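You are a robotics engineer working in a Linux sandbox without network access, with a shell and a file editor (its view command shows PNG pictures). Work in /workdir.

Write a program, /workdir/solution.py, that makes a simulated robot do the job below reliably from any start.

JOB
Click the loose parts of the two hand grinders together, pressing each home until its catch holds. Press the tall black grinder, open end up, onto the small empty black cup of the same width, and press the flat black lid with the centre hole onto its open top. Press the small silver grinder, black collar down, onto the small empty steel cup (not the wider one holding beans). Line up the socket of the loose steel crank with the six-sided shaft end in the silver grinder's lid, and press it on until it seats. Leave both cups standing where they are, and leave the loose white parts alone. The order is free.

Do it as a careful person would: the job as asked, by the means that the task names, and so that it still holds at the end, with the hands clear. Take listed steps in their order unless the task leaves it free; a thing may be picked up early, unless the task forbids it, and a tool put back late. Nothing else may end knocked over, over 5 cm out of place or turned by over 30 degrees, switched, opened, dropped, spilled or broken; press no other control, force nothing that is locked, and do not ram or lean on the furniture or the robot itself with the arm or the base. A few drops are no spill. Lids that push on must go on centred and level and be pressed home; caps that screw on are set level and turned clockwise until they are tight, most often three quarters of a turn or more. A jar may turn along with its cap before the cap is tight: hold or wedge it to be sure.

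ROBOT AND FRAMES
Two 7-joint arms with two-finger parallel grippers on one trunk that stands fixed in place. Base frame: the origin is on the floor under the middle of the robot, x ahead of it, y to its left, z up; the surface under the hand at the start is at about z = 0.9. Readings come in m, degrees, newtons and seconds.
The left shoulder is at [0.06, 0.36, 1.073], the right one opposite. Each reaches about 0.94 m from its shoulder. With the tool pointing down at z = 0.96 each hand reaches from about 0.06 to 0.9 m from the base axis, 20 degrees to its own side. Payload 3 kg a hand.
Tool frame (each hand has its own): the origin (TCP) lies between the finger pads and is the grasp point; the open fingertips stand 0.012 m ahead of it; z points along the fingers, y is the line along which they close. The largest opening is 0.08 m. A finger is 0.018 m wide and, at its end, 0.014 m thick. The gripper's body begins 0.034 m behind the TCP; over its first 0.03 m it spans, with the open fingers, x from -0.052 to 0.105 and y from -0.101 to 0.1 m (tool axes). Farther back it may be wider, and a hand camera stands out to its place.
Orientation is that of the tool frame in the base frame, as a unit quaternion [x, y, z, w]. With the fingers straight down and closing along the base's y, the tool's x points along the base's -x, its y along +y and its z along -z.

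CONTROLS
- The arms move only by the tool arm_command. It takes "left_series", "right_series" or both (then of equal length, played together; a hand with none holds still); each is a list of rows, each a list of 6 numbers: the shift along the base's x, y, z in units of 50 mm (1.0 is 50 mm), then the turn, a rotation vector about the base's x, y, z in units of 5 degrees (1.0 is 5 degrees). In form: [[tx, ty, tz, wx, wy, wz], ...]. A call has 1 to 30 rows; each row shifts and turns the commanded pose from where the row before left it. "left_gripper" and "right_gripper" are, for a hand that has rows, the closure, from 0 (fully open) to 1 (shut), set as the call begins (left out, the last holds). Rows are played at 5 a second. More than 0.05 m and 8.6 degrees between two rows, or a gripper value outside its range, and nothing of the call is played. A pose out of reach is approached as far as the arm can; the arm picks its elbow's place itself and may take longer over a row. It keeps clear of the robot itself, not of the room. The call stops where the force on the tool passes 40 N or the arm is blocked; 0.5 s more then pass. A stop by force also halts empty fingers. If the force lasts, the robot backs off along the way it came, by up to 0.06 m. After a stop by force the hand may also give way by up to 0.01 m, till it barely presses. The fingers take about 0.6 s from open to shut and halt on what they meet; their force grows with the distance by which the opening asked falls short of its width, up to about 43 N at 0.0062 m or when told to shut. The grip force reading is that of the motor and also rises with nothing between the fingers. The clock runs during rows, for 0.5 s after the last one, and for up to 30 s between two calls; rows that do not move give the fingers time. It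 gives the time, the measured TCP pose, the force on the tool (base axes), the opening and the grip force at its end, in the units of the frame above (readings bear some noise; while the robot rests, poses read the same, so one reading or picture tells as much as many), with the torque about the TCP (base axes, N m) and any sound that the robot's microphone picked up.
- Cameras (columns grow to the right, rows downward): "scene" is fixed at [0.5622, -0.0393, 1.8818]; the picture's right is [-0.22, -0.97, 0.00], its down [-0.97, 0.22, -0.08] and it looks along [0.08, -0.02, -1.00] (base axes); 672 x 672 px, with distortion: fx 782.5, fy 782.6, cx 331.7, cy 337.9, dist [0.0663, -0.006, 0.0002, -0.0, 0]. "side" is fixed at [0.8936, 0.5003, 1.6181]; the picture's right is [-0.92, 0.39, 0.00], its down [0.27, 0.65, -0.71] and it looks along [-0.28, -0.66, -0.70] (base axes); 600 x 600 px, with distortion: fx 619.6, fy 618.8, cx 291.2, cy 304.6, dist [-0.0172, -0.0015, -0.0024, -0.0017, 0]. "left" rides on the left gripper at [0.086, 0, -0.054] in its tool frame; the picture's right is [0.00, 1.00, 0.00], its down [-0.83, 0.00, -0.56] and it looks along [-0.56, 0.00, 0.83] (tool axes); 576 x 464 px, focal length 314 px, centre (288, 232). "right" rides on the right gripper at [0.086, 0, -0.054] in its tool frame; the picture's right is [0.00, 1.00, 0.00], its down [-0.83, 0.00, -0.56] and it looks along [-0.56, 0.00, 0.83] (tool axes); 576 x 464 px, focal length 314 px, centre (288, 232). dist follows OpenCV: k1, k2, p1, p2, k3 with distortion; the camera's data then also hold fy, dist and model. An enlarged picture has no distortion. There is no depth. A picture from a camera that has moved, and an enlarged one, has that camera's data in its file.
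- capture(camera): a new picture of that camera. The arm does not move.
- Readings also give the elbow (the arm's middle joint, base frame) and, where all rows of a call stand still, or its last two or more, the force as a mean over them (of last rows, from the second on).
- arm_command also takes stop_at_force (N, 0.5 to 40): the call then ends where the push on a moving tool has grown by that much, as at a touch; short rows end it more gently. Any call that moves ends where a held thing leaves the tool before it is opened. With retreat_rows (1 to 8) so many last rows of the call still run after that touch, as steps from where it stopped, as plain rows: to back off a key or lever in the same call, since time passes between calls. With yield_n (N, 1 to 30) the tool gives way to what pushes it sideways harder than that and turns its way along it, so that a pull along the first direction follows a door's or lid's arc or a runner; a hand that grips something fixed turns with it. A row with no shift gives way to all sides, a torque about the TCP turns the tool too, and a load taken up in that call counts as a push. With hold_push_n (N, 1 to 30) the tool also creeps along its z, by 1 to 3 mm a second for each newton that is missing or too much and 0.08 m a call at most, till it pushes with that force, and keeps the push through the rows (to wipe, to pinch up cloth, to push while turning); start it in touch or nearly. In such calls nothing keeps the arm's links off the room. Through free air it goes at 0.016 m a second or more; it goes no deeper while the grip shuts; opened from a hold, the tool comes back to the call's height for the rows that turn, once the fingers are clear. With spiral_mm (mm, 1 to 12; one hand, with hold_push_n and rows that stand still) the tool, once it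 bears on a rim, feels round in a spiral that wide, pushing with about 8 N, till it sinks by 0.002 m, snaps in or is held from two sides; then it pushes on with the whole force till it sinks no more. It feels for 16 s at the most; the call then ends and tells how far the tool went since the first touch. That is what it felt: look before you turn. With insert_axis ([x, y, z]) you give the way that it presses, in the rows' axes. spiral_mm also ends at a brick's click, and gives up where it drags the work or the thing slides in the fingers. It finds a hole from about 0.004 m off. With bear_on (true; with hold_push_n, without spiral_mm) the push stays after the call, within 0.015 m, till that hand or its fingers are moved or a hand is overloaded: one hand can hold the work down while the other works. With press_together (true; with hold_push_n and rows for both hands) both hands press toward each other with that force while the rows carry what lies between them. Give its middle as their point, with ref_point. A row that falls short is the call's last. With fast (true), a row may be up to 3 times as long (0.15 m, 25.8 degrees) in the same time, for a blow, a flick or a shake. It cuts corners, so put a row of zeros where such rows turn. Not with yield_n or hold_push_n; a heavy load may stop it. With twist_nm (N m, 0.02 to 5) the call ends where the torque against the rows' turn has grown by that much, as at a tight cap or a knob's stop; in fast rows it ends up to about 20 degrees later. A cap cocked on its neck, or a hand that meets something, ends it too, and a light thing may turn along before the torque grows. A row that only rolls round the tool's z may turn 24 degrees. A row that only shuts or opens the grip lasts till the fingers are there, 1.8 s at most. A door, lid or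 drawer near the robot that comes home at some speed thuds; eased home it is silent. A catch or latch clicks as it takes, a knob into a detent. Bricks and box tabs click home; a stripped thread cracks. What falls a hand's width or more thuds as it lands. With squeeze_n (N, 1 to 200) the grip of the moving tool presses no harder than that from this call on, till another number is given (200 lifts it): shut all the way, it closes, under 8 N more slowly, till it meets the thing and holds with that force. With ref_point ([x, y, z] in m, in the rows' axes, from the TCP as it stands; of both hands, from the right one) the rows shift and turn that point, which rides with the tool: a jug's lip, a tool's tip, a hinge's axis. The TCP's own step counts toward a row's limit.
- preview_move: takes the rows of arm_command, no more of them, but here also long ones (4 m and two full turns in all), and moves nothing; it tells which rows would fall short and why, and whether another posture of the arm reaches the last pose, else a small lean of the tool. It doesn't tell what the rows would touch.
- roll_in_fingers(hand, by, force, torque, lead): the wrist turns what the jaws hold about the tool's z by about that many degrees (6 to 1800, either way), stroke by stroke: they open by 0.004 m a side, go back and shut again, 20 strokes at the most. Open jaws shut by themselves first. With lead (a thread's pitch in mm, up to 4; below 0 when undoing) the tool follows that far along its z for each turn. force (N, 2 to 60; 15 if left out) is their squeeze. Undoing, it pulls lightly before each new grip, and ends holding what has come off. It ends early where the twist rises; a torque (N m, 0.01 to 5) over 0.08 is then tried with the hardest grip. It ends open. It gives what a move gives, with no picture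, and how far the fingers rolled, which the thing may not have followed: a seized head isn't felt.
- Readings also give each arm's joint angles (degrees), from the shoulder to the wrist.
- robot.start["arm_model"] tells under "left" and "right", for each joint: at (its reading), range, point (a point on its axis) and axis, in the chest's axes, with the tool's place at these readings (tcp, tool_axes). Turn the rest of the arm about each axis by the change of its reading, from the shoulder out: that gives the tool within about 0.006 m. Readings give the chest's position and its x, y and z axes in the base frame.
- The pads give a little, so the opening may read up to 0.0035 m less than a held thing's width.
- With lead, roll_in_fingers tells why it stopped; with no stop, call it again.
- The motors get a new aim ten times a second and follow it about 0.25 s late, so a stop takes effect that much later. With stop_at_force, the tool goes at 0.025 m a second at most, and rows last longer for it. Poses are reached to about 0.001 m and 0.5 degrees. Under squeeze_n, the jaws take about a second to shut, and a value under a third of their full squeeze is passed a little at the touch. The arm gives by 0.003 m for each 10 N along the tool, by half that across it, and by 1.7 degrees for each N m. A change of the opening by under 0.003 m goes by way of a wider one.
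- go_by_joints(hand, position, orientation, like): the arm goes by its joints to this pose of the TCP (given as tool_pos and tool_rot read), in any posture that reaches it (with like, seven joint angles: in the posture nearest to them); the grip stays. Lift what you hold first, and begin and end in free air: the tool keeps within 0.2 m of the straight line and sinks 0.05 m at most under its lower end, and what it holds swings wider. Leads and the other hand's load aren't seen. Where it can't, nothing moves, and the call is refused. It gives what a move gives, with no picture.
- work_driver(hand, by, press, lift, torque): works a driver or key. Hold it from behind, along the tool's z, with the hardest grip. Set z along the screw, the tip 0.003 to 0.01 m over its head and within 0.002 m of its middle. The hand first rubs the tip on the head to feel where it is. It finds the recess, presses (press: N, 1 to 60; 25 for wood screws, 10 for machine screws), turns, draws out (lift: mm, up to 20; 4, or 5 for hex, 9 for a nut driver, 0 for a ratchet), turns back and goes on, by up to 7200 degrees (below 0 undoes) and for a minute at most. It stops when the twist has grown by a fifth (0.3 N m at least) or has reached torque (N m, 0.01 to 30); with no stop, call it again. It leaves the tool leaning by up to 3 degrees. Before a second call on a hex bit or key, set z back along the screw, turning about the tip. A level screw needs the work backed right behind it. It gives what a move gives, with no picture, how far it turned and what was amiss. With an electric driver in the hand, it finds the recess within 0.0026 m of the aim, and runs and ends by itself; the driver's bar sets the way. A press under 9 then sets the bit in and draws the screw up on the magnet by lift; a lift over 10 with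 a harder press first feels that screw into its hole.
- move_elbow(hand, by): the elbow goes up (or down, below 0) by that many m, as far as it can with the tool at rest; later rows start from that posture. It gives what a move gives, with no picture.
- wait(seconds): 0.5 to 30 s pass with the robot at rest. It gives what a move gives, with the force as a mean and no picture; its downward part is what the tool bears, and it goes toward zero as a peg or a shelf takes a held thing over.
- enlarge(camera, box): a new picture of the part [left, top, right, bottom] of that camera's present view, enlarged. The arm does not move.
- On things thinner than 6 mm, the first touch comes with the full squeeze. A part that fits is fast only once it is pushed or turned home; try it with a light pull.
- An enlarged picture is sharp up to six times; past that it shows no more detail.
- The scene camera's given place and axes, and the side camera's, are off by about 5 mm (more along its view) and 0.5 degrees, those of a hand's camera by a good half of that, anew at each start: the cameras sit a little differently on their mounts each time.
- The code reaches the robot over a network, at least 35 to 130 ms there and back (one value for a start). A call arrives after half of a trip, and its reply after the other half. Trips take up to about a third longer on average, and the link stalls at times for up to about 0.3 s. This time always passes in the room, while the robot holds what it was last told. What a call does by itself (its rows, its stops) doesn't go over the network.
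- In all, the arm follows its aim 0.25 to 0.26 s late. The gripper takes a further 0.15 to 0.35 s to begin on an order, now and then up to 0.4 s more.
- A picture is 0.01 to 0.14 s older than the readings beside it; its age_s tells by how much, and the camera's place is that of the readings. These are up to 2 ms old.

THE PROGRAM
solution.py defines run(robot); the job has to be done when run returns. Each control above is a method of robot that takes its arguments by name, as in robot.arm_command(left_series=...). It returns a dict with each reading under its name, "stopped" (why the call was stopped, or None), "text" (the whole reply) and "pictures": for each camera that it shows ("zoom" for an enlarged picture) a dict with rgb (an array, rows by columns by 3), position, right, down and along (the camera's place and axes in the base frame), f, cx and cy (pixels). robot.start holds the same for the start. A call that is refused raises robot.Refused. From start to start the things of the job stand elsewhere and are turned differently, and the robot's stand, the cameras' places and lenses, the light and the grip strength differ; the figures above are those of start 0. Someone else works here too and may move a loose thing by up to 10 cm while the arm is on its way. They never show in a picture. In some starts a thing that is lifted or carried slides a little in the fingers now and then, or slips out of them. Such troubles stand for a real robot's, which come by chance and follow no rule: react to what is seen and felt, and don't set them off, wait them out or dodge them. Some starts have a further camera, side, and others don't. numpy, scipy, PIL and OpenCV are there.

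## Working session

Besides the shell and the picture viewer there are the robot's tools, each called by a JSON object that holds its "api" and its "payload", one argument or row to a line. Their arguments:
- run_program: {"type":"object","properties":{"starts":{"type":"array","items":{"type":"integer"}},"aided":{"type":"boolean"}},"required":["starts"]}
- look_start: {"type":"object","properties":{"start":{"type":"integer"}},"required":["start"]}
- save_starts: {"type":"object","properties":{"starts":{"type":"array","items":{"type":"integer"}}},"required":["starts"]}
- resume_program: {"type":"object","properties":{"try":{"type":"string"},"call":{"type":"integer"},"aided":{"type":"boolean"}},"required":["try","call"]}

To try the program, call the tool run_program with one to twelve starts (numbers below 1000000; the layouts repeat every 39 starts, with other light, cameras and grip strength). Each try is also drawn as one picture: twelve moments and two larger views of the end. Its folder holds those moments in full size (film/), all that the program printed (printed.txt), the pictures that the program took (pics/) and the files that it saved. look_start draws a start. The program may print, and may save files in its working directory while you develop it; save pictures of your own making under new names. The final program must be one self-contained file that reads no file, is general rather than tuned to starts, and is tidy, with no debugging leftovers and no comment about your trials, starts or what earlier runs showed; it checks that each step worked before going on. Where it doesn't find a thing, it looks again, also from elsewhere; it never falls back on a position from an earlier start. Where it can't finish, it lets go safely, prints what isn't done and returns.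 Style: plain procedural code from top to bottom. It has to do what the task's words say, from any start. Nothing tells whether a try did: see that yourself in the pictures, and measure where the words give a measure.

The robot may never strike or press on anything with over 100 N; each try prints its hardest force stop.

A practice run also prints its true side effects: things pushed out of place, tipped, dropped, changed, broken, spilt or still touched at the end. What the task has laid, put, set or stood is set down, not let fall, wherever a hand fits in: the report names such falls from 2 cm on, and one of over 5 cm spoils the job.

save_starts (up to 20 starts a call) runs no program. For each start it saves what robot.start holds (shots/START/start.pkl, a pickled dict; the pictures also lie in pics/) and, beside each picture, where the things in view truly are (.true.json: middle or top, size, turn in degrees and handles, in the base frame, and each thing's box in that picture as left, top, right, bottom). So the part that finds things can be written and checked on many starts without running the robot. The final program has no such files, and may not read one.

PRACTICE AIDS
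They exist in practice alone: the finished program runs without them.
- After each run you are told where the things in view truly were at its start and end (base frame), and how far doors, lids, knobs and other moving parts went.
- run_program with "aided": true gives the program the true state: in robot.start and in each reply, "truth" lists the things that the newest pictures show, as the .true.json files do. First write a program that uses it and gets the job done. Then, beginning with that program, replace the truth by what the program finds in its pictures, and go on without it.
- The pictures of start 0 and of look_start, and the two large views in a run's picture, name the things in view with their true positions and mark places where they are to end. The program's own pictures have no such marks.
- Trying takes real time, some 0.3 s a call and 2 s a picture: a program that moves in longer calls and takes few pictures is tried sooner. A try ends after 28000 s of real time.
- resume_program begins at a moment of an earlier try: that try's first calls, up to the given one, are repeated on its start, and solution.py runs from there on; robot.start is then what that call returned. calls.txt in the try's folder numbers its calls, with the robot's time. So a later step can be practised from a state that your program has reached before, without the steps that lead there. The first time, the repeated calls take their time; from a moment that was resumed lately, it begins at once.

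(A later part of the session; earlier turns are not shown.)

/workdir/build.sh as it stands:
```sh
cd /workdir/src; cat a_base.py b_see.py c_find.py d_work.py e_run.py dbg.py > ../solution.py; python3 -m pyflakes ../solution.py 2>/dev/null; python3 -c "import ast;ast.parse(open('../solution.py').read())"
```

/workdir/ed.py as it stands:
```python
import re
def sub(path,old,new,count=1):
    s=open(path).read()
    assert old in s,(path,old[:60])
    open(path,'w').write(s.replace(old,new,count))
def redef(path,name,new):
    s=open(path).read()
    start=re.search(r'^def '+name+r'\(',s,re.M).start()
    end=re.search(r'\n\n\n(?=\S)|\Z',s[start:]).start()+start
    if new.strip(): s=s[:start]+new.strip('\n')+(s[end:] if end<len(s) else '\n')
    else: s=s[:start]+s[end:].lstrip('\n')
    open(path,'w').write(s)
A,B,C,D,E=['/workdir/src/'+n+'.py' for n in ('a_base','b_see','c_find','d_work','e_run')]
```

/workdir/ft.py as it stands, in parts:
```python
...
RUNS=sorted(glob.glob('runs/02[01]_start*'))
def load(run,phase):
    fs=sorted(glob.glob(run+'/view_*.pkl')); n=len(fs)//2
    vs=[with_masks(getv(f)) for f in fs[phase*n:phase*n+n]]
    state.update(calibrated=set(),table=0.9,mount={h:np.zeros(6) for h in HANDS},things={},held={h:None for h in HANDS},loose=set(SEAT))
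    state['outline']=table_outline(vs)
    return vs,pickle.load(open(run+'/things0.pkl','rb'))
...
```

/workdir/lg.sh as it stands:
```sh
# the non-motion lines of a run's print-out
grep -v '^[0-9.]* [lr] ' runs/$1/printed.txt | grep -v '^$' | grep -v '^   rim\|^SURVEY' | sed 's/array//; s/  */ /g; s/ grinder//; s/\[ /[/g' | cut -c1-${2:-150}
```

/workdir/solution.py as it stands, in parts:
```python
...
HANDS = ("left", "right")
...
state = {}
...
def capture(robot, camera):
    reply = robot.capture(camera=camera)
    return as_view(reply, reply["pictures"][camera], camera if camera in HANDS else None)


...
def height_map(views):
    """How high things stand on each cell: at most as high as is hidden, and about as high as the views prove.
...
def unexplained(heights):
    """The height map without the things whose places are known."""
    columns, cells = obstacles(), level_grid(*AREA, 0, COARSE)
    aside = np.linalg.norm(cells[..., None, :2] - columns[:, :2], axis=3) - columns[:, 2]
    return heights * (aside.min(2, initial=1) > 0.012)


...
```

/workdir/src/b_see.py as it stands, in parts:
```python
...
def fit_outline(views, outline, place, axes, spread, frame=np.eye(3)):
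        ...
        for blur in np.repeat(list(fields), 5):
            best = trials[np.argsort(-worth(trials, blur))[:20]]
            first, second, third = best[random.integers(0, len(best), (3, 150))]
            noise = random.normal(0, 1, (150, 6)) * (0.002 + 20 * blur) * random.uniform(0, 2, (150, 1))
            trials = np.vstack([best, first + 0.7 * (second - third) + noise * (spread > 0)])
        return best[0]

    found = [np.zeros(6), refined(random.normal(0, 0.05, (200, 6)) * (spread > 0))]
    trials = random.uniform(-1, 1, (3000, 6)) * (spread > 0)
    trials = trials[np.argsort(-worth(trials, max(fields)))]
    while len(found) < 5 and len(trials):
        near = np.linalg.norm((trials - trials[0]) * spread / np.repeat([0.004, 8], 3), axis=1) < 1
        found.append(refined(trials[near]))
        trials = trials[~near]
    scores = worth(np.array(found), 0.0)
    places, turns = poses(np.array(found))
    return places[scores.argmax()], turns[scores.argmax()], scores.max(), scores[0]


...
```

```bash
cd /workdir && python3 - <<'EOF'
from ed import *
sub(B,'''    trials = random.uniform(-1, 1, (3000, 6)) * (spread > 0)
''','''    trials = random.uniform(-1, 1, (5000, 6)) * (spread > 0)
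    trials[3000:] *= random.choice([0.07, 1], (2000, 6))
''')
sub(B,'''while len(found) < 5 and len(trials):
        near = np.linalg.norm((trials - trials[0]) * spread / np.repeat([0.004, 8], 3), axis=1) < 1''','''while len(found) < 6 and len(trials):
        near = np.linalg.norm((trials - trials[0]) * spread / np.repeat([0.0025, 6], 3), axis=1) < 1''')
EOF
python3 g8.py 'runs/024_start1'; cat ft.py; cat src/x_t5.py | head -50; tail -2 runs/021_start1/calls.txt
```

```text
start1 black  L 30 | 32 -0.4  -0.2  0.5d 0.67 0.58  | 33  0.7 -26.8  0.5d 0.66 0.11S | 34 -0.2  -0.1  0.1d 0.73 0.72  | 35 -0.4  -2.9  0.3d 0.73 0.20S
start1 silver L  5 | 57 -0.4   0.6  0.3d 0.61 0.43  | 58  0.2   0.1 -0.2d 0.70 0.67 
start1 crank  L  0 | 65  0.1   0.2 -0.0d 0.56 0.43 
start1 crank  L -5 | 85  0.4   0.7  0.6d 0.58 0.27 
start1 crank  L  5 |154 -0.0   0.9  0.1d 0.69 0.38 
from dv import *
import time
RUNS=sorted(glob.glob('runs/02[01]_start*'))
def load(run,phase):
    fs=sorted(glob.glob(run+'/view_*.pkl')); n=len(fs)//2
    vs=[with_masks(getv(f)) for f in fs[phase*n:phase*n+n]]
    state.update(calibrated=set(),table=0.9,mount={h:np.zeros(6) for h in HANDS},things={},held={h:None for h in HANDS},loose=set(SEAT))
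    state['outline']=table_outline(vs)
    return vs,pickle.load(open(run+'/things0.pkl','rb'))
if __name__=='__main__':
  for run in RUNS:
    vs,T=load(run,0); t=time.time(); out=[]
    for h,names in ((0.013,['lid']),(0.052,['black cup','steel cup']),(0.1058,['silver grinder']),(0.1225,['black grinder'])):
        S,sh=ring_map(vs,h); G=level_grid(*AREA,0,FINE); o=[]
        for k in range(len(names)+1):
            i=np.unravel_index(S.argmax(),S.shape); p=G[i]
            n=min(T,key=lambda n:np.linalg.norm((T[n]['place']-p)[:2])); e=np.linalg.norm((T[n]['place']-p)[:2])
            o.append(f"{n[:7] if e<0.03 else p[:2].round(2)} {e*1000 if e<0.03 else 0:.0f} {S[i]:.2f}/{sh[i]:.2f}")
            S[np.linalg.norm(G-p,axis=2)<0.04]=0
        out.append(', '.join(o))
    print(run[-7:],' | '.join(out),round(time.time()-t,1))
DROP=True
def shots(robot):
    for h in HANDS: park(robot,h)
    for c in ('scene','side'):
        if c in state['lens']: capture(robot,c); from_truth(state['truth'])
    for h in HANDS:
        set_jaws(robot,h,0.08)
        s=np.sign(SHOULDER[h][1])
        for p,l,hd in (([0.5,0.36*s,1.25],-10,-10*s),([0.56,0.1*s,1.25],-10,0),([0.76,0.1*s,1.23],-22,180),([0.76,0.36*s,1.25],-22,-170*s)):
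            A=attitude(hd,l); q=within_reach(h,np.array(p),A)
            move(robot,h,[(q,A)],step=0.045); capture(robot,h); from_truth(state['truth'])
        park(robot,h)
    print('Q views',state['n'])
def peek(robot,hand):
    r=robot.capture(camera=hand); listen(r); state['truth']=r.get('truth'); return state['truth']
def run(robot):
    init(robot)
    shots(robot)
    T=state['things']
    g=T['black grinder']['place']
    state['ground']=[t['place'][:2] for t in T.values()]
    T.setdefault('lid',{'place':np.array([g[0]-.04,g[1]+.27,0.913]),'axes':np.eye(3)})
    T.setdefault('silver grinder',{'place':np.array([g[0]-.02,g[1]-.26,1.0058]),'axes':np.eye(3)})
    T['crank']={'place':np.array([g[0]-.15,g[1]-.188,0.9152]),'axes':turn('ZY',[90,11.4])}
    print('Q things',{n[:8]:t['place'].round(3).tolist() for n,t in T.items()})
    pickle.dump(T,open('things0.pkl','wb'))
    state['clutter']=np.array([[g[0]-0.111,g[1]+0.445,0.055,1.125],[g[0]-0.12,g[1]-0.57,0.056,0.983],[g[0]+0.24,g[1]+0.16,0.03,0.96]])
    rng=np.random.default_rng(int(g[0]*1e4+abs(g[1])*1e5+abs(T['black cup']['place'][1])*1e3))
    for name,hand,want,high in (('lid','left',-20,0.17),('crank','right',0,0.15),('black grinder','left',10,0.08),('silver grinder','right',0,0.08)) if DROP else ():
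      try:
        park(robot,HANDS[hand=='left'])
        opts=[(best_pick(hand,name,gr),gr) for gr in grips_of(name)]
        (c,axes),grip=min(opts,key=lambda o:o[0][0]+0.4*abs(lean_of(o[1][1])-want))
        if axes is None: print('Q',name,'no grip'); continue
        th=T[name]; place,A=tool_for(grip,th['place'],axes)
        travel(robot,hand,place+0.045*UP,A); set_jaws(robot,hand,WIDTH[name]+0.02)
        move(robot,hand,[(place,A)],step=0.01); set_jaws(robot,hand,0)
        if opening_of(hand)<0.005: print('Q',name,'missed'); set_jaws(robot,hand,0.08); lift(robot,hand,0.1); continue
        a=rng.uniform(0,6.28); d=np.array([np.cos(a),np.sin(a),0])
        move(robot,hand,[(place+high*UP-0.02*d,A)])
        if opening_of(hand)<0.005: print('Q',name,'slipped by itself')
        play(robot,hand,[np.r_[0.02*d,0,0,0]]*3,**{hand+'_gripper':0.0})
        lift(robot,hand,0.03)
      except Exception as e: print('Q',name,'ERR',e); break
    if DROP: shots(robot)
    print(' '*3000)
78 155.9 s capture
79 161.9 s arm_command
```

```bash
cd /workdir && cat > mkclutter.py <<'E'
from ft import *
out=[]
for run in RUNS:
    vs,T=load(run,0); state['things']=T
    H=unexplained(height_map(vs)); out.append((np.array(vs[0]['position']),H>0))
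    print(run,open(run+'/calls.txt').read().split('\n')[-2])
pickle.dump(out,open('clutters.pkl','wb'))
E
python3 mkclutter.py; cat > src/x_drop.py <<'E'
old_begin=begin
def begin(robot):
    old_begin(robot)
    state['lens']={h:robot.capture(camera=h)['pictures'][h] for h in HANDS}
    for k in ('scene','side'):
        try: state['lens'][k]=robot.capture(camera=k)['pictures'][k]
        except robot.Refused: pass
    state['clutter']=min(pickle.load(open('/workdir/clutters.pkl','rb')),key=lambda c:np.linalg.norm(c[0]-state['lens']['scene']['position']))[1]
E
sh build.sh; cat src/x_drop.py >> solution.py
```

```text
runs/020_start0 78 161.7 s arm_command
runs/020_start3 78 161.8 s arm_command
runs/020_start5 78 163.7 s arm_command
runs/020_start9 79 160.8 s arm_command
runs/021_start1 79 161.9 s arm_command
runs/021_start11 78 160.2 s arm_command
runs/021_start12 78 164.2 s arm_command
runs/021_start14 78 158.1 s arm_command
runs/021_start16 78 165.0 s arm_command
runs/021_start2 78 163.9 s arm_command
runs/021_start4 78 162.8 s arm_command
runs/021_start7 78 168.8 s arm_command
```

{"api": "resume_program", "payload": {
  "try": "020_start5",
  "call": 78
}}

```text
start 5: the program ran to its end; ended at 4844 s after 1383 calls; force stops 0; side effects: grinder tipped; tall grinder tipped; grinder lid was pushed out of place; grinder lid came off; tall grinder lid was dropped, not set down; grinder was dropped, not set down; picture: runs/026_start5/film.png
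truly, at the start (base frame, m): tall grinder catch cup middle [0.805, 0.278, 0.926], turned -154.0 degrees; tall coffee grinder middle [0.76, 0.06, 0.973], turned 90.0 degrees; small grinder catch cup middle [0.81, -0.278, 0.926], turned 0.0 degrees; small grinder lid middle [0.74, -0.2, 1.0], turned 90.0 degrees; small coffee grinder middle [0.74, -0.2, 0.961], turned 90.0 degrees; plunger middle [0.649, 0.505, 1.023], turned 110.0 degrees; glass succulent planter middle [0.64, -0.51, 0.942], turned 90.0 degrees; small grinder crank handle middle [0.61, -0.081, 0.902], turned 90.0 degrees; tall grinder lid middle [0.72, 0.33, 0.906], turned 90.0 degrees; small grinder crank knob middle [0.61, -0.03, 0.923], turned to -0.0 degrees (shut 0.0, open 360.0); coffee press middle [0.64, 0.53, 0.986], turned 110.0 degrees; tall grinder ring burr middle [0.76, 0.06, 0.918], turned 90.0 degrees; tall grinder cone burr middle [0.76, 0.06, 0.918], turned 90.0 degrees; small grinder click washer middle [0.875, -0.092, 0.902], turned 105.0 degrees
truly, at the end (base frame, m): tall grinder catch cup middle [0.805, 0.278, 0.926], turned -154.0 degrees; tall coffee grinder middle [0.689, -0.006, 0.924], turned 132.0 degrees; small grinder catch cup middle [0.818, -0.273, 0.926], turned -2.0 degrees; small grinder hex drive middle [0.712, -0.208, 0.924], turned 15.0 degrees; plunger middle [0.649, 0.505, 1.023], turned 110.0 degrees; coffee press middle [0.64, 0.53, 0.986], turned 110.0 degrees; glass succulent planter middle [0.64, -0.51, 0.942], turned 90.0 degrees
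truly, parts that move: small grinder crank knob turns from 0 (shut) to 360 (open) degrees: -0 at the start, -0 to 0.2 on the way, 0.2 at the end; kitchen scale tare button slides from 0 (shut) to 2 (open) mm: -0 at the start, -0 to -0 on the way, -0 at the end; small grinder shaft turns from 0 (shut) to 360 (open) degrees: 0 at the start, 0 to 0 on the way, 0 at the end; tall grinder shaft turns from 0 (shut) to 360 (open) degrees: 0 at the start, 0 to 0 on the way, 0 at the end; small grinder burr spring slides from 0 (shut) to 2 (open) mm: 2.5 at the start, 2.5 to 2.5 on the way, 2.5 at the end
```

```bash
cd /workdir; sh lg.sh 026_start5 130 | head -50; sh lg.sh 026_start5 | grep '^ERR' | sort | uniq -c
```

```text
 found black cup [0.806 0.28 0.952] 0.44 0.12
 found steel cup [0.81 -0.276 0.952] 0.42 0.49
 found lid [0.754 0.37 0.913] 0.5 0.64
 found silver [0.4 -0.72 1.006] 0.0 1.21
 found black [0.4 -0.72 1.022] 0.0 1.22
 cal right steel cup [810.02 -277.93 951.74 23.4 0.51 1.33 0.82 1.09 0.57 -0.9 ] 0.257
 lying black 18 [651.83 -39.47 923.26] (np.float64(-138.2), [-1.0, 0.0, 0.0]) 0.68 [0.67 0.66 0.65 0.35 0.35 0.27 0.21]
 lying silver 20 [799.27 -86.9 923.68] (np.float64(58.0), [-1.0, 0.0, 0.0]) 0.56 [0.54 0.54 0.53 0.33 0.33 0.32 0.13]
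 lying crank 22 [599.75 -120.38 915.57] (np.float64(90.3), [-0.2, 0.0, 1.0]) 0.63 [0.62 0.61 0.61 0.3 0.3 0.27 0.26]
PLAN silver right 90 7 1141 [0.66 -0.24]
 lying silver 24 [799.61 -86.8 923.24] (np.float64(57.9), [-1.0, 0.0, 0.0]) 0.51 [0.49 0.48 0.48]
 again silver 26 [-0.52 -0.54 0. ] 0.1 0.54 0.36
 grip silver 27 tip [-0.14 -0.14 -0.89] turn [0. 0.1 -0. ] 0.2 0.13 []
 grip silver 28 tip [3.7 0.08 6.03] turn [0. -5. -0.1] 0.26 0.18 []
PLAN silver right 55 29 1086 None
 top steel cup [810.13 -278. 951.91 23.37] 0.08
 lying silver 31 [610.86 -255.78 923.48] (np.float64(-167.8), [-1.0, -0.0, -0.0]) 0.51 [0.49 0.49 0.26]
 again silver 33 [-0.12 0.26 0. ] 0.1 0.59 0.56
 grip silver 34 tip [-0.17 -0.31 0. ] turn [-0.2 0.5 0. ] 0.4 0.32 []
ERR the silver slipped out of the fingers
 found black cup [0.806 0.278 0.952] 0.45 0.12
 found steel cup [0.81 -0.278 0.952] 0.37 0.5
 found lid [0.754 0.368 0.913] 0.5 0.65
 found silver [0.4 -0.72 1.006] 0.0 1.22
 found black [0.4 -0.72 1.022] 0.0 1.23
 lying black 45 [651.66 -39.34 923.28] (np.float64(-138.4), [-1.0, 0.0, 0.0]) 0.65 [0.65 0.64 0.63 0.34 0.34 0.25 0.13]
 lying silver 47 [624.77 -247.12 924.01] (np.float64(-178.1), [-1.0, 0.0, 0.0]) 0.65 [0.57 0.57 0.56 0.35 0.34 0.24 0.2 ]
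 lying crank 49 [600.03 -120.49 915.15] (np.float64(90.4), [-0.2, 0.0, 1.0]) 0.64 [0.64 0.63 0.63 0.31 0.31 0.28 0.25]
PLAN silver right 55 28 1085 None
 top steel cup [810.15 -277.86 952.12 23.33] 0.17
 lying silver 53 [624.82 -247.33 923.02] (np.float64(-177.7), [-1.0, 0.0, 0.0]) 0.5 [0.49 0.49 0.22]
 again silver 55 [0.52 0.29 0. ] 0.0 0.52 0.48
 grip silver 56 tip [-1.52 0.15 -0.21] turn [0.1 1.1 0.1] 0.43 0.38 []
 grip silver 57 tip [1.03 0.02 0.11] turn [0.1 -0.4 0.1] 0.46 0.34 []
SLID
 again steel cup 58 [-1.86 -0.42 0. ] 0.0 0.16 0.05
ERR no viewpoint is in reach
 found steel cup [0.4 -0.72 0.952] 0.0 0.0
 grip silver 62 tip [-0.63 -0. 0.14] turn [0. 0.6 0.1] 0.38 0.37 []
 found black cup [0.804 0.278 0.952] 0.45 0.11
 found steel cup [0.81 -0.278 0.952] 0.35 0.5
 found lid [0.754 0.37 0.913] 0.5 0.65
 found silver [0.4 -0.72 1.006] 0.0 1.22
 found black [0.4 -0.72 1.023] 0.0 1.22
 lying black 73 [651.95 -39.43 923.18] (np.float64(-138.3), [-1.0, 0.0, 0.0]) 0.66 [0.63 0.62 0.62 0.35 0.35 0.25 0.07]
 lying silver 75 [648.98 -237.79 923.52] (np.float64(168.1), [-1.0, 0.0, 0.0]) 0.63 [0.63 0.62 0.61 0.29 0.29 0.22 0.2 ]
 lying crank 77 [599.93 -120.39 915.27] (np.float64(90.4), [-0.2, 0.0, 1.0]) 0.64 [0.64 0.63 0.63 0.31 0.3 0.26 0.26]
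PLAN silver right 55 29 152 None
 top steel cup [809.96 -277.81 951.73 23.39] 0.084
 lying silver 81 [649.02 -237.51 923.52] (np.float64(168.0), [-1.0, 0.0, 0.0]) 0.52 [0.52 0.52 0.26]
      7 ERR no viewpoint is in reach
      6 ERR the silver is not where it was seen
      7 ERR the silver slipped out of the fingers
```

View /workdir/runs/026_start5/film.png

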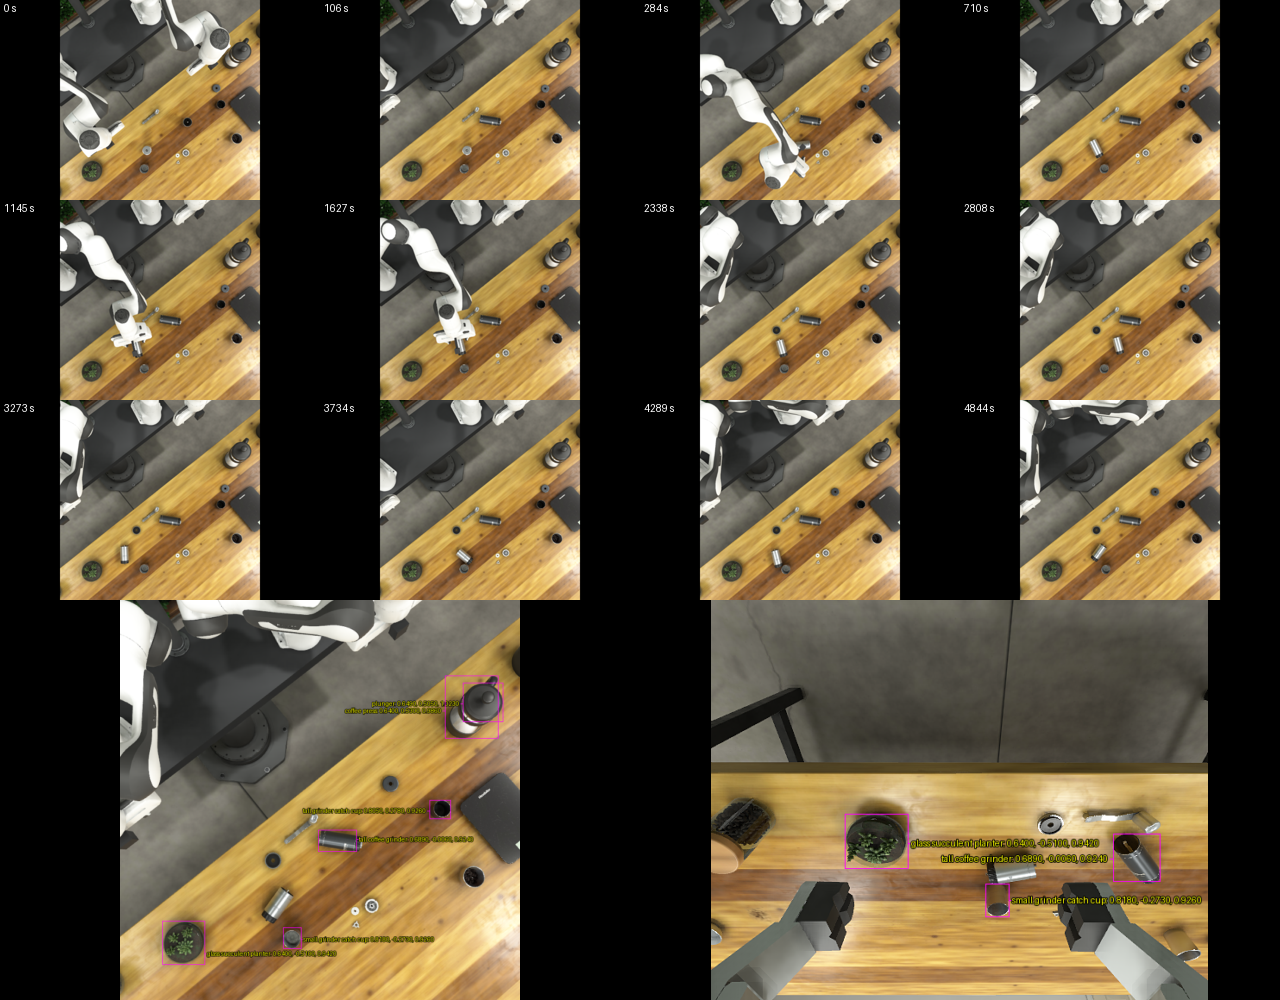

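```bash
cd /workdir; sh build.sh; wc -l src/*.py solution.py; cat src/a_base.py
```

```text
   394 src/a_base.py
   425 src/b_see.py
   259 src/c_find.py
   466 src/d_work.py
    20 src/dbg.py
    69 src/e_run.py
    46 src/x_aid.py
     8 src/x_drop.py
    27 src/x_g1.py
   104 src/x_run1.py
    30 src/x_t1.py
    19 src/x_t2.py
    13 src/x_t3.py
    45 src/x_t4.py
    46 src/x_t5.py
    11 src/x_t6.py
  1633 solution.py
  3615 total
"""Click the loose parts of two hand grinders together.

Each joint is made the same way: find the things, measure the seat and the part
with a hand camera, choose a grip that is in reach and clear of the neighbours,
carry the part over, check how it sits in the fingers, feel it in, press it home.
Lengths are in metres and angles in degrees, in the base frame unless noted.
"""
import cv2
import numpy as np
from scipy import ndimage
from scipy.optimize import least_squares
from scipy.spatial import ConvexHull
from scipy.spatial.transform import Rotation

# ---------------------------------------------------------------- the robot

HANDS = ("left", "right")
SHOULDER = {"left": np.array([0.06, 0.36, 1.073]), "right": np.array([0.06, -0.36, 1.073])}
WRIST_SIGN = {"left": -1, "right": 1}   # the two wrists turn farthest in opposite senses
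WRIST_RANGE = (-100, 195)               # usable heading of the tool against the arm's own
ARM_LENGTH = 0.708                      # shoulder to wrist, a little short of stretched
UP = np.array([0.0, 0.0, 1.0])
POINT_DOWN = np.diag([-1.0, 1.0, -1.0])
CAMERA_PLACE = np.array([0.0861, 0.0, -0.0545])
CAMERA_AXES = np.array([[0, -0.828, -0.5607], [1, 0, 0], [0, -0.5607, 0.828]])
FINGERTIP = 0.012                       # how far the fingertips stand ahead of the TCP
FINGER_WIDTH = 0.018

# Balls (x, y, z, radius) in the tool frame that cover the hand, its camera and the wrist.
HAND_BALLS = np.array(
    [[0, y, z, 0.022] for y in np.linspace(-0.084, 0.084, 9) for z in (-0.052, -0.075, -0.095)]
    + [[-0.038, 0, z, 0.022] for z in (-0.055, -0.072)]
    + [[0.094, 0, -0.066, 0.021], [0.07, 0, -0.078, 0.01], [0.05, 0, -0.086, 0.01]]
    + [[0, y, -0.13, 0.03] for y in (-0.07, 0.07)]
    + [[0, 0, z, 0.05] for z in (-0.135, -0.17, -0.21)])

# ---------------------------------------------------------------- the things

RADIUS = 0.0235                         # of both grinders, their cups and the lid
SHAFT_CORNER = 0.003                    # from the middle of the six-sided shaft end to a corner
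SHAFT_DEPTH = 0.002                     # of the shaft end under the silver grinder's top

# A round thing's origin is the middle of its top, the crank's the top of its socket.
HEIGHT = {"black cup": 0.052, "steel cup": 0.052, "black grinder": 0.1225, "silver grinder": 0.1058,
          "lid": 0.013, "crank": 0.0152}
SEAT = {"black grinder": "black cup", "silver grinder": "steel cup", "lid": "black grinder", "crank": "silver grinder"}
RISE = {"black grinder": 0.0996, "silver grinder": 0.0837, "lid": 0.0075, "crank": 0.004}   # over the seat, when home
TIP = {"black grinder": 0.115, "silver grinder": 0.0985, "lid": 0.013, "crank": 0.0145}      # the edge that goes in first
WIDTH = {"black grinder": 0.0467, "silver grinder": 0.0467, "lid": 0.0457, "crank": 0.0126}  # as the shut jaws read it

# How bright each top is against the wood.
SHADE = {"black cup": (0, 0.3), "steel cup": (0.3, 1), "lid": (0.3, 1), "silver grinder": (0.75, 9),
         "black grinder": (0, 0.75)}

# The circles that show on each thing's top (radii) and round each part's wall (radius, depth).
TOP_RINGS = {"black cup": (0.0235, 0.0224), "steel cup": (0.0235, 0.0224), "black grinder": (0.0235, 0.0209),
             "silver grinder": (0.0233, 0.0082, 0.0058), "lid": (0.023, 0.0082, 0.0057)}
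SIDE_RINGS = {"black grinder": ((RADIUS, 0.0107), (RADIUS, 0.0131), (RADIUS, 0.0992), (0.0218, 0.1148)),
              "silver grinder": ((RADIUS, 0.0073), (RADIUS, 0.0179), (RADIUS, 0.0203), (RADIUS, 0.0832),
                                 (0.0218, 0.0974)),
              "lid": ((RADIUS, 0.0066),)}

# The crank's x points to the knob and its z along the socket.
CRANK_PITCH = 11.4                      # it lies with its knob end down by so much
CAP_RADIUS = 0.00435
SOCKET_RADIUS = 0.00495
SOCKET_END = 0.014                      # where the socket's wall ends, short of its bevel
CRANK_SIDE = np.array([[-6.8, 3.5, -0.35], [-5.65, 5.45, -0.35], [0, 6.7, -0.35], [27, 5.95, -0.35],
                       [33, 5.8, 0.85], [52, 6, 7.2], [76, 7.25, 7.2]]) / 1000
CRANK_RIDGES = np.array([[-6.75, 3.5, -2.3], [83, 5, 10.5], [83, 5, 43.5]]) / 1000   # ends of edges across it
KNOB = np.array([0.095, 0, 0.027])      # the middle of the knob, which spins
KNOB_SIZE = np.array([0.028, 0.019, 0.035])
CRANK_BALLS = np.array([[0, 0, -0.007, 0.008], [0.015, 0, -0.001, 0.007], [0.03, 0, -0.001, 0.007],
                        [0.045, 0, 0.005, 0.007], [0.06, 0, 0.006, 0.007], [0.075, 0, 0.006, 0.008],
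                        [0.095, 0, 0.018, 0.017], [0.095, 0, 0.031, 0.017]])

AREA = ([0.4, -0.72], [1.1, 0.72])      # the part of the table that is searched and mapped
# Where the left hand looks at the table from: x, y, heading and lean. The right one mirrors it.
LOOKOUTS = ((0.5, 0.36, -10, -10), (0.56, 0.1, 0, -10), (0.76, 0.1, 180, -22), (0.76, 0.36, -170, -22))
TALLEST = 0.26                          # the hands start higher over the table than this
FINE = 0.002                            # cell of the maps in which things are sought
COARSE = 0.006                          # cell of the map of everything else on the table

# What the program has learned so far: the last reply, the cameras' true mounts, the
# table's height, where things stand and what each hand carries.
state = {}


# ---------------------------------------------------------------- geometry

def turn(axes, angles):
    return Rotation.from_euler(axes, angles, degrees=True).as_matrix()


def angle_between(axes, other):
    return np.degrees(Rotation.from_matrix(axes @ other.T).magnitude())


def whim():
    """A small random cost that grows with the setbacks, so that what has failed is not just done again."""
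    return min(state["setbacks"], 4) * state["random"].uniform()


def attitude(heading, lean):
    """Tool axes with level jaws; a positive lean points the fingers away from the camera."""
    return turn("ZY", [heading, -lean]) @ POINT_DOWN


def bearing(hand, place):
    return np.degrees(np.arctan2(place[1] - SHOULDER[hand][1], place[0] - SHOULDER[hand][0]))


def tool_angles(hand, place, axes):
    """Heading, roll and pitch of the tool, the heading unwrapped the way the wrist can turn."""
    angles = Rotation.from_matrix(axes @ POINT_DOWN).as_euler("ZXY", degrees=True)
    ahead, sign = bearing(hand, place), WRIST_SIGN[hand]
    angles[0] = ahead + sign * ((sign * (angles[0] - ahead) + 135) % 360 - 135)
    return angles


def wrist_place(hand, place, axes):
    flange = place - 0.207 * axes[:, 2]
    out = flange - SHOULDER[hand]
    out = out - (out @ axes[:, 2]) * axes[:, 2]
    return flange - 0.088 * out / np.linalg.norm(out)


def stretch(hand, place, axes):
    return np.linalg.norm(wrist_place(hand, place, axes) - SHOULDER[hand])


def in_reach(hand, place, axes):
    for other, spot, other_axes in state["unreached"]:
        if other == hand and np.linalg.norm(spot - place) < 0.06 and np.trace(axes.T @ other_axes) > 2.88:
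            return False
    twist = WRIST_SIGN[hand] * (tool_angles(hand, place, axes)[0] - bearing(hand, place))
    return WRIST_RANGE[0] <= twist <= WRIST_RANGE[1] and 0.25 < stretch(hand, place, axes) < ARM_LENGTH


def circle(centre, radius, count=120):
    angle = np.arange(count) * 2 * np.pi / count
    return np.asarray(centre) + radius * np.stack([np.cos(angle), np.sin(angle), 0 * angle], -1)


def placed(balls, place, axes):
    return np.c_[place + balls[:, :3] @ axes.T, balls[:, 3]]


# ---------------------------------------------------------------- keeping clear

def balls_of(name):
    """Balls (x, y, z, radius) in a thing's own frame that cover it."""
    if name == "crank":
        return CRANK_BALLS
    if name == "lid":
        return np.c_[circle(-0.006 * UP, 0.015, 8), np.full(8, 0.009)]
    return np.array([[0, 0, -depth, 0.025] for depth in np.linspace(0.015, HEIGHT[name] - 0.02, 6)])


def is_fallen(name):
    return state["things"][name]["axes"][2, 2] < 0.5


def middle_of(name):
    return (balls_of(name)[:, :3].min(0) + balls_of(name)[:, :3].max(0)) / 2


def from_edge(places):
    """How far inside the table's outline the places are."""
    return -(places[..., :2] @ state["outline"][:, :2].T + state["outline"][:, 2]).max(-1)


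def obstacles(without=()):
    """The things of the job as upright columns (x, y, radius, top)."""
    columns = [np.zeros((0, 4))]
    for name, thing in state["things"].items():
        if name in without:
            continue
        if name == "crank" or is_fallen(name):
            balls = placed(balls_of(name), thing["place"], thing["axes"])
            columns.append(np.c_[balls[:, :2], balls[:, 3], balls[:, 2] + balls[:, 3]])
        else:
            columns.append([[*thing["place"][:2], RADIUS, thing["place"][2] + 0.007]])
    return np.vstack(columns)


def gaps_to(columns, balls):
    """Each ball's distance from the columns and from everything else that stands on the table."""
    cells = ((balls[:, :3] - [*AREA[0], state["table"]]) / COARSE).T[::-1]
    others = ndimage.map_coordinates(state["room"], cells, order=1, mode="nearest")
    aside = np.linalg.norm(balls[:, None, :2] - columns[:, :2], axis=2) - columns[:, 2]
    above = balls[:, None, 2] - columns[:, 3]
    things = np.hypot(np.maximum(aside, 0), np.maximum(above, 0)).min(1, initial=1)
    return np.minimum(things, others) - balls[:, 3]


def clearance(hand, place, axes, columns, opening=0.08, load=None):
    """Least distance of the hand, the forearm and the load (balls, tool frame) from the things."""
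    fingers = np.array([[0, side * (opening / 2 + out), z, 0.011]
                        for side in (-1, 1) for out, z in ((0.006, 0.004), (0.012, -0.01), (0.019, -0.025))])
    wrist = wrist_place(hand, place, axes)
    back = SHOULDER[hand] + 0.25 * UP - wrist
    bulge = 0.075 * np.cross(place - 0.207 * axes[:, 2] - wrist, axes[:, 2]) / 0.088
    forearm = [[*(wrist + aside + back * along / np.linalg.norm(back)), 0.07]
               for along in (0, 0.07, 0.14, 0.21) for aside in (0, bulge)]
    body = np.vstack([placed(HAND_BALLS, place, axes), forearm])
    loose = placed(fingers if load is None else np.vstack([fingers, load]), place, axes)
    over_table = (body[:, 2] - body[:, 3]).min() - state["table"]
    return min(over_table, gaps_to(columns, np.vstack([body, loose])).min())


# ---------------------------------------------------------------- moving

def tool_pose(hand):
    reply = state["reply"]
    return np.array(reply[hand + "_tool_pos"]), Rotation.from_quat(reply[hand + "_tool_rot"]).as_matrix()


def opening_of(hand):
    return state["reply"][hand + "_finger_gap"]


def listen(reply):
    state["clicks"] += "snap" in reply["text"] or "click" in reply["text"]


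def play(robot, hand, rows, **options):
    """Play rows of [shift, turn] and keep track of the pose commanded; return why they were stopped, if so."""
    rows = np.array(rows, float)
    for part in np.split(rows, range(30, len(rows), 30)):
        reply = robot.arm_command(**{hand + "_series": (part / [0.05, 0.05, 0.05, 5, 5, 5]).tolist()}, **options)
        state["reply"], stopped = reply, reply["stopped"]
        listen(reply)
        place, axes = state["aim"][hand]
        for row in part:
            place, axes = place + row[:3], Rotation.from_rotvec(row[3:], degrees=True).as_matrix() @ axes
        state["aim"][hand] = place, axes
        trace(hand, reply, options)  #DBG
        if stopped or "hold_push_n" in options:
            touched = not stopped or "changed by" in stopped
            state["aim"][hand] = tool_pose(hand)[0], axes if touched else tool_pose(hand)[1]
        if stopped:
            return stopped
    return None


def poses_along(hand, corners, step, twist):
    """Poses along straight lines through the corner poses, the first corner left out."""
    poses = []
    for (place, axes), (next_place, next_axes) in zip(corners, corners[1:]):
        angles, next_angles = tool_angles(hand, place, axes), tool_angles(hand, next_place, next_axes)
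        count = int(max(np.linalg.norm(next_place - place) / step, np.linalg.norm(next_angles - angles) / twist)) + 1
        for share in np.arange(1, count + 1) / count:
            poses.append((place + share * (next_place - place),
                          turn("ZXY", angles + share * (next_angles - angles)) @ POINT_DOWN))
    return poses


def move(robot, hand, corners, step=0.035):
    """Move along straight lines through the corner poses; the last row is short, so that it ends true."""
    last, rows = state["aim"][hand], []
    for pose in poses_along(hand, [last] + corners, step, 7.5):
        rows.append(np.r_[pose[0] - last[0], Rotation.from_matrix(pose[1] @ last[1].T).as_rotvec(degrees=True)])
        last = pose
    stopped = play(robot, hand, rows[:-1] + [0.85 * rows[-1], 0.15 * rows[-1], np.zeros(6)])
    place, axes = state["aim"][hand]
    state["aim"][hand] = place + 0.4 * (tool_pose(hand)[0] - place), axes
    return stopped


def lift(robot, hand, height):
    place, axes = state["aim"][hand]
    move(robot, hand, [(place + height * UP, axes)], step=0.01)


def lower(robot, hand, way, force, step=0.002):
    """Go straight down till the push has grown by the force; say whether it has."""
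    count = int(way / step) + 1
    return bool(play(robot, hand, [[0, 0, -way / count, 0, 0, 0]] * count, stop_at_force=force))


def creep(robot, hand, way):
    """Sink with a light push till the tool bears on something; say whether it does within the way."""
    top = tool_pose(hand)[0][2]
    while tool_pose(hand)[0][2] > top - way:
        height = tool_pose(hand)[0][2]
        play(robot, hand, [np.zeros(6)] * 6, hold_push_n=3, insert_axis=[0, 0, -1])
        check_load(hand)
        if height - tool_pose(hand)[0][2] < 0.004:
            return True
    return False


def settle(robot, hand, place, axes, point=np.zeros(3)):
    """Go to the pose, again and again, till a point of the tool truly stands over its place."""
    move(robot, hand, [(place, axes)], step=0.01)
    for _ in range(7):
        now, now_axes = tool_pose(hand)
        aim = place + (axes - now_axes) @ point
        if np.linalg.norm((now - aim)[:2]) < 0.0004:
            return
        move(robot, hand, [(aim + 0.003 * UP, axes), (aim, axes)], step=0.01)


def set_jaws(robot, hand, opening, squeeze=200):
    closure = float(np.clip(1 - opening / 0.08, 0, 1))
    play(robot, hand, [np.zeros(6)] * 4, squeeze_n=squeeze, **{hand + "_gripper": closure})


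def within_reach(hand, place, axes):
    """The place, drawn towards the shoulder as far as the arm's length asks."""
    inward = (SHOULDER[hand] - place) * [1, 1, 0]
    for _ in range(40):
        if stretch(hand, place, axes) < ARM_LENGTH:
            break
        place = place + 0.005 * inward / np.linalg.norm(inward)
    return place


def route(hand, place, axes):
    """Corner poses of the lowest way to the pose: straight up, across in free air and straight down."""
    held = state["held"][hand]
    columns, load = obstacles(), held["balls"] if held else None
    start, goal, ways = state["aim"][hand], (place, axes), []
    for height in [0, *(state["table"] + np.arange(0.1, 0.41, 0.03))]:
        up, down = ((np.r_[end[0][:2], max(end[0][2], height)], end[1]) for end in (start, goal))
        legs = [[(within_reach(hand, *pose), pose[1]) for pose in poses_along(hand, leg, 0.02, 7)]
                for leg in ([start, up], [up, down], [down, goal])]
        across = legs[0][-1:] + legs[1]
        room = min(clearance(hand, *pose, columns, opening_of(hand), load) for pose in across)
        if held:
            room = min(room, *((placed(load, *pose) @ [0, 0, 1, -1]).min() - state["table"] for pose in across))
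        ways.append((room, sum(legs, [])))
        if room > 0.025:
            break
    return thinned(hand, start, max(ways, key=lambda way: way[0])[1])


def thinned(hand, start, poses):
    """Drop the poses that lie on the straight line between their neighbours."""
    points = np.array([np.r_[place, tool_angles(hand, place, axes) * 0.003] for place, axes in [start] + poses])
    bends = np.linalg.norm(np.diff(points, 2, axis=0), axis=1) > 0.0005
    return [pose for pose, bend in zip(poses, bends) if bend] + poses[-1:]


def travel(robot, hand, place, axes, exact=True):
    """Go to a pose over the things on the table; raises if the hand does not get there, and remembers that."""
    for _ in range(2):
        stopped = move(robot, hand, route(hand, place, axes), step=0.02 if state["held"][hand] else 0.035)
        check_load(hand)
        if stopped:
            raise RuntimeError(f"the {hand} hand was stopped on its way: {stopped}")
        now, now_axes = tool_pose(hand)
        if np.linalg.norm(now - place) < 0.005 and angle_between(now_axes, axes) < 2:
            return
        state["aim"][hand] = now, now_axes
    state["unreached"].append((hand, place, axes))
    if exact:
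        raise RuntimeError(f"the {hand} hand did not reach its place")


def carry(robot, hand, place, axes):
    """Travel with a load, keeping it low over the table as far as the way is free."""
    (start, start_axes), columns, free = state["aim"][hand], obstacles(), []
    for pose in poses_along(hand, [(start, start_axes), (np.r_[place[:2], start[2]], start_axes)], 0.01, 7):
        if not in_reach(hand, *pose) or clearance(hand, *pose, columns, opening_of(hand), state["held"][hand]["balls"]) < 0.03:
            break
        free.append(pose)
    if len(free) > 2:
        move(robot, hand, free[-1:], step=0.015)
        check_load(hand)
    travel(robot, hand, place, axes)


def check_load(hand):
    held = state["held"][hand]
    if held and opening_of(hand) < held["width"] - 0.006:
        state["held"][hand] = None
        raise RuntimeError(f"the {held['name']} slipped out of the fingers")


def rise(robot, hand):
    """Go straight up over everything that may stand on the table."""
    place, axes = state["aim"][hand] = tool_pose(hand)
    if place[2] < state["table"] + TALLEST:
        line = poses_along(hand, [(place, axes), (np.r_[place[:2], state["table"] + TALLEST + 0.03], axes)], 0.02, 7)
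        move(robot, hand, [(within_reach(hand, *pose), axes) for pose in line])


def park(robot, hand):
    """Bring the empty hand back to where it hides nothing and is out of the other one's way."""
    place = np.array([0.38, SHOULDER[hand][1], state["table"] + 0.35])
    if np.linalg.norm(tool_pose(hand)[0] - place) > 0.01:
        travel(robot, hand, place, attitude(0, 0), exact=False)
```

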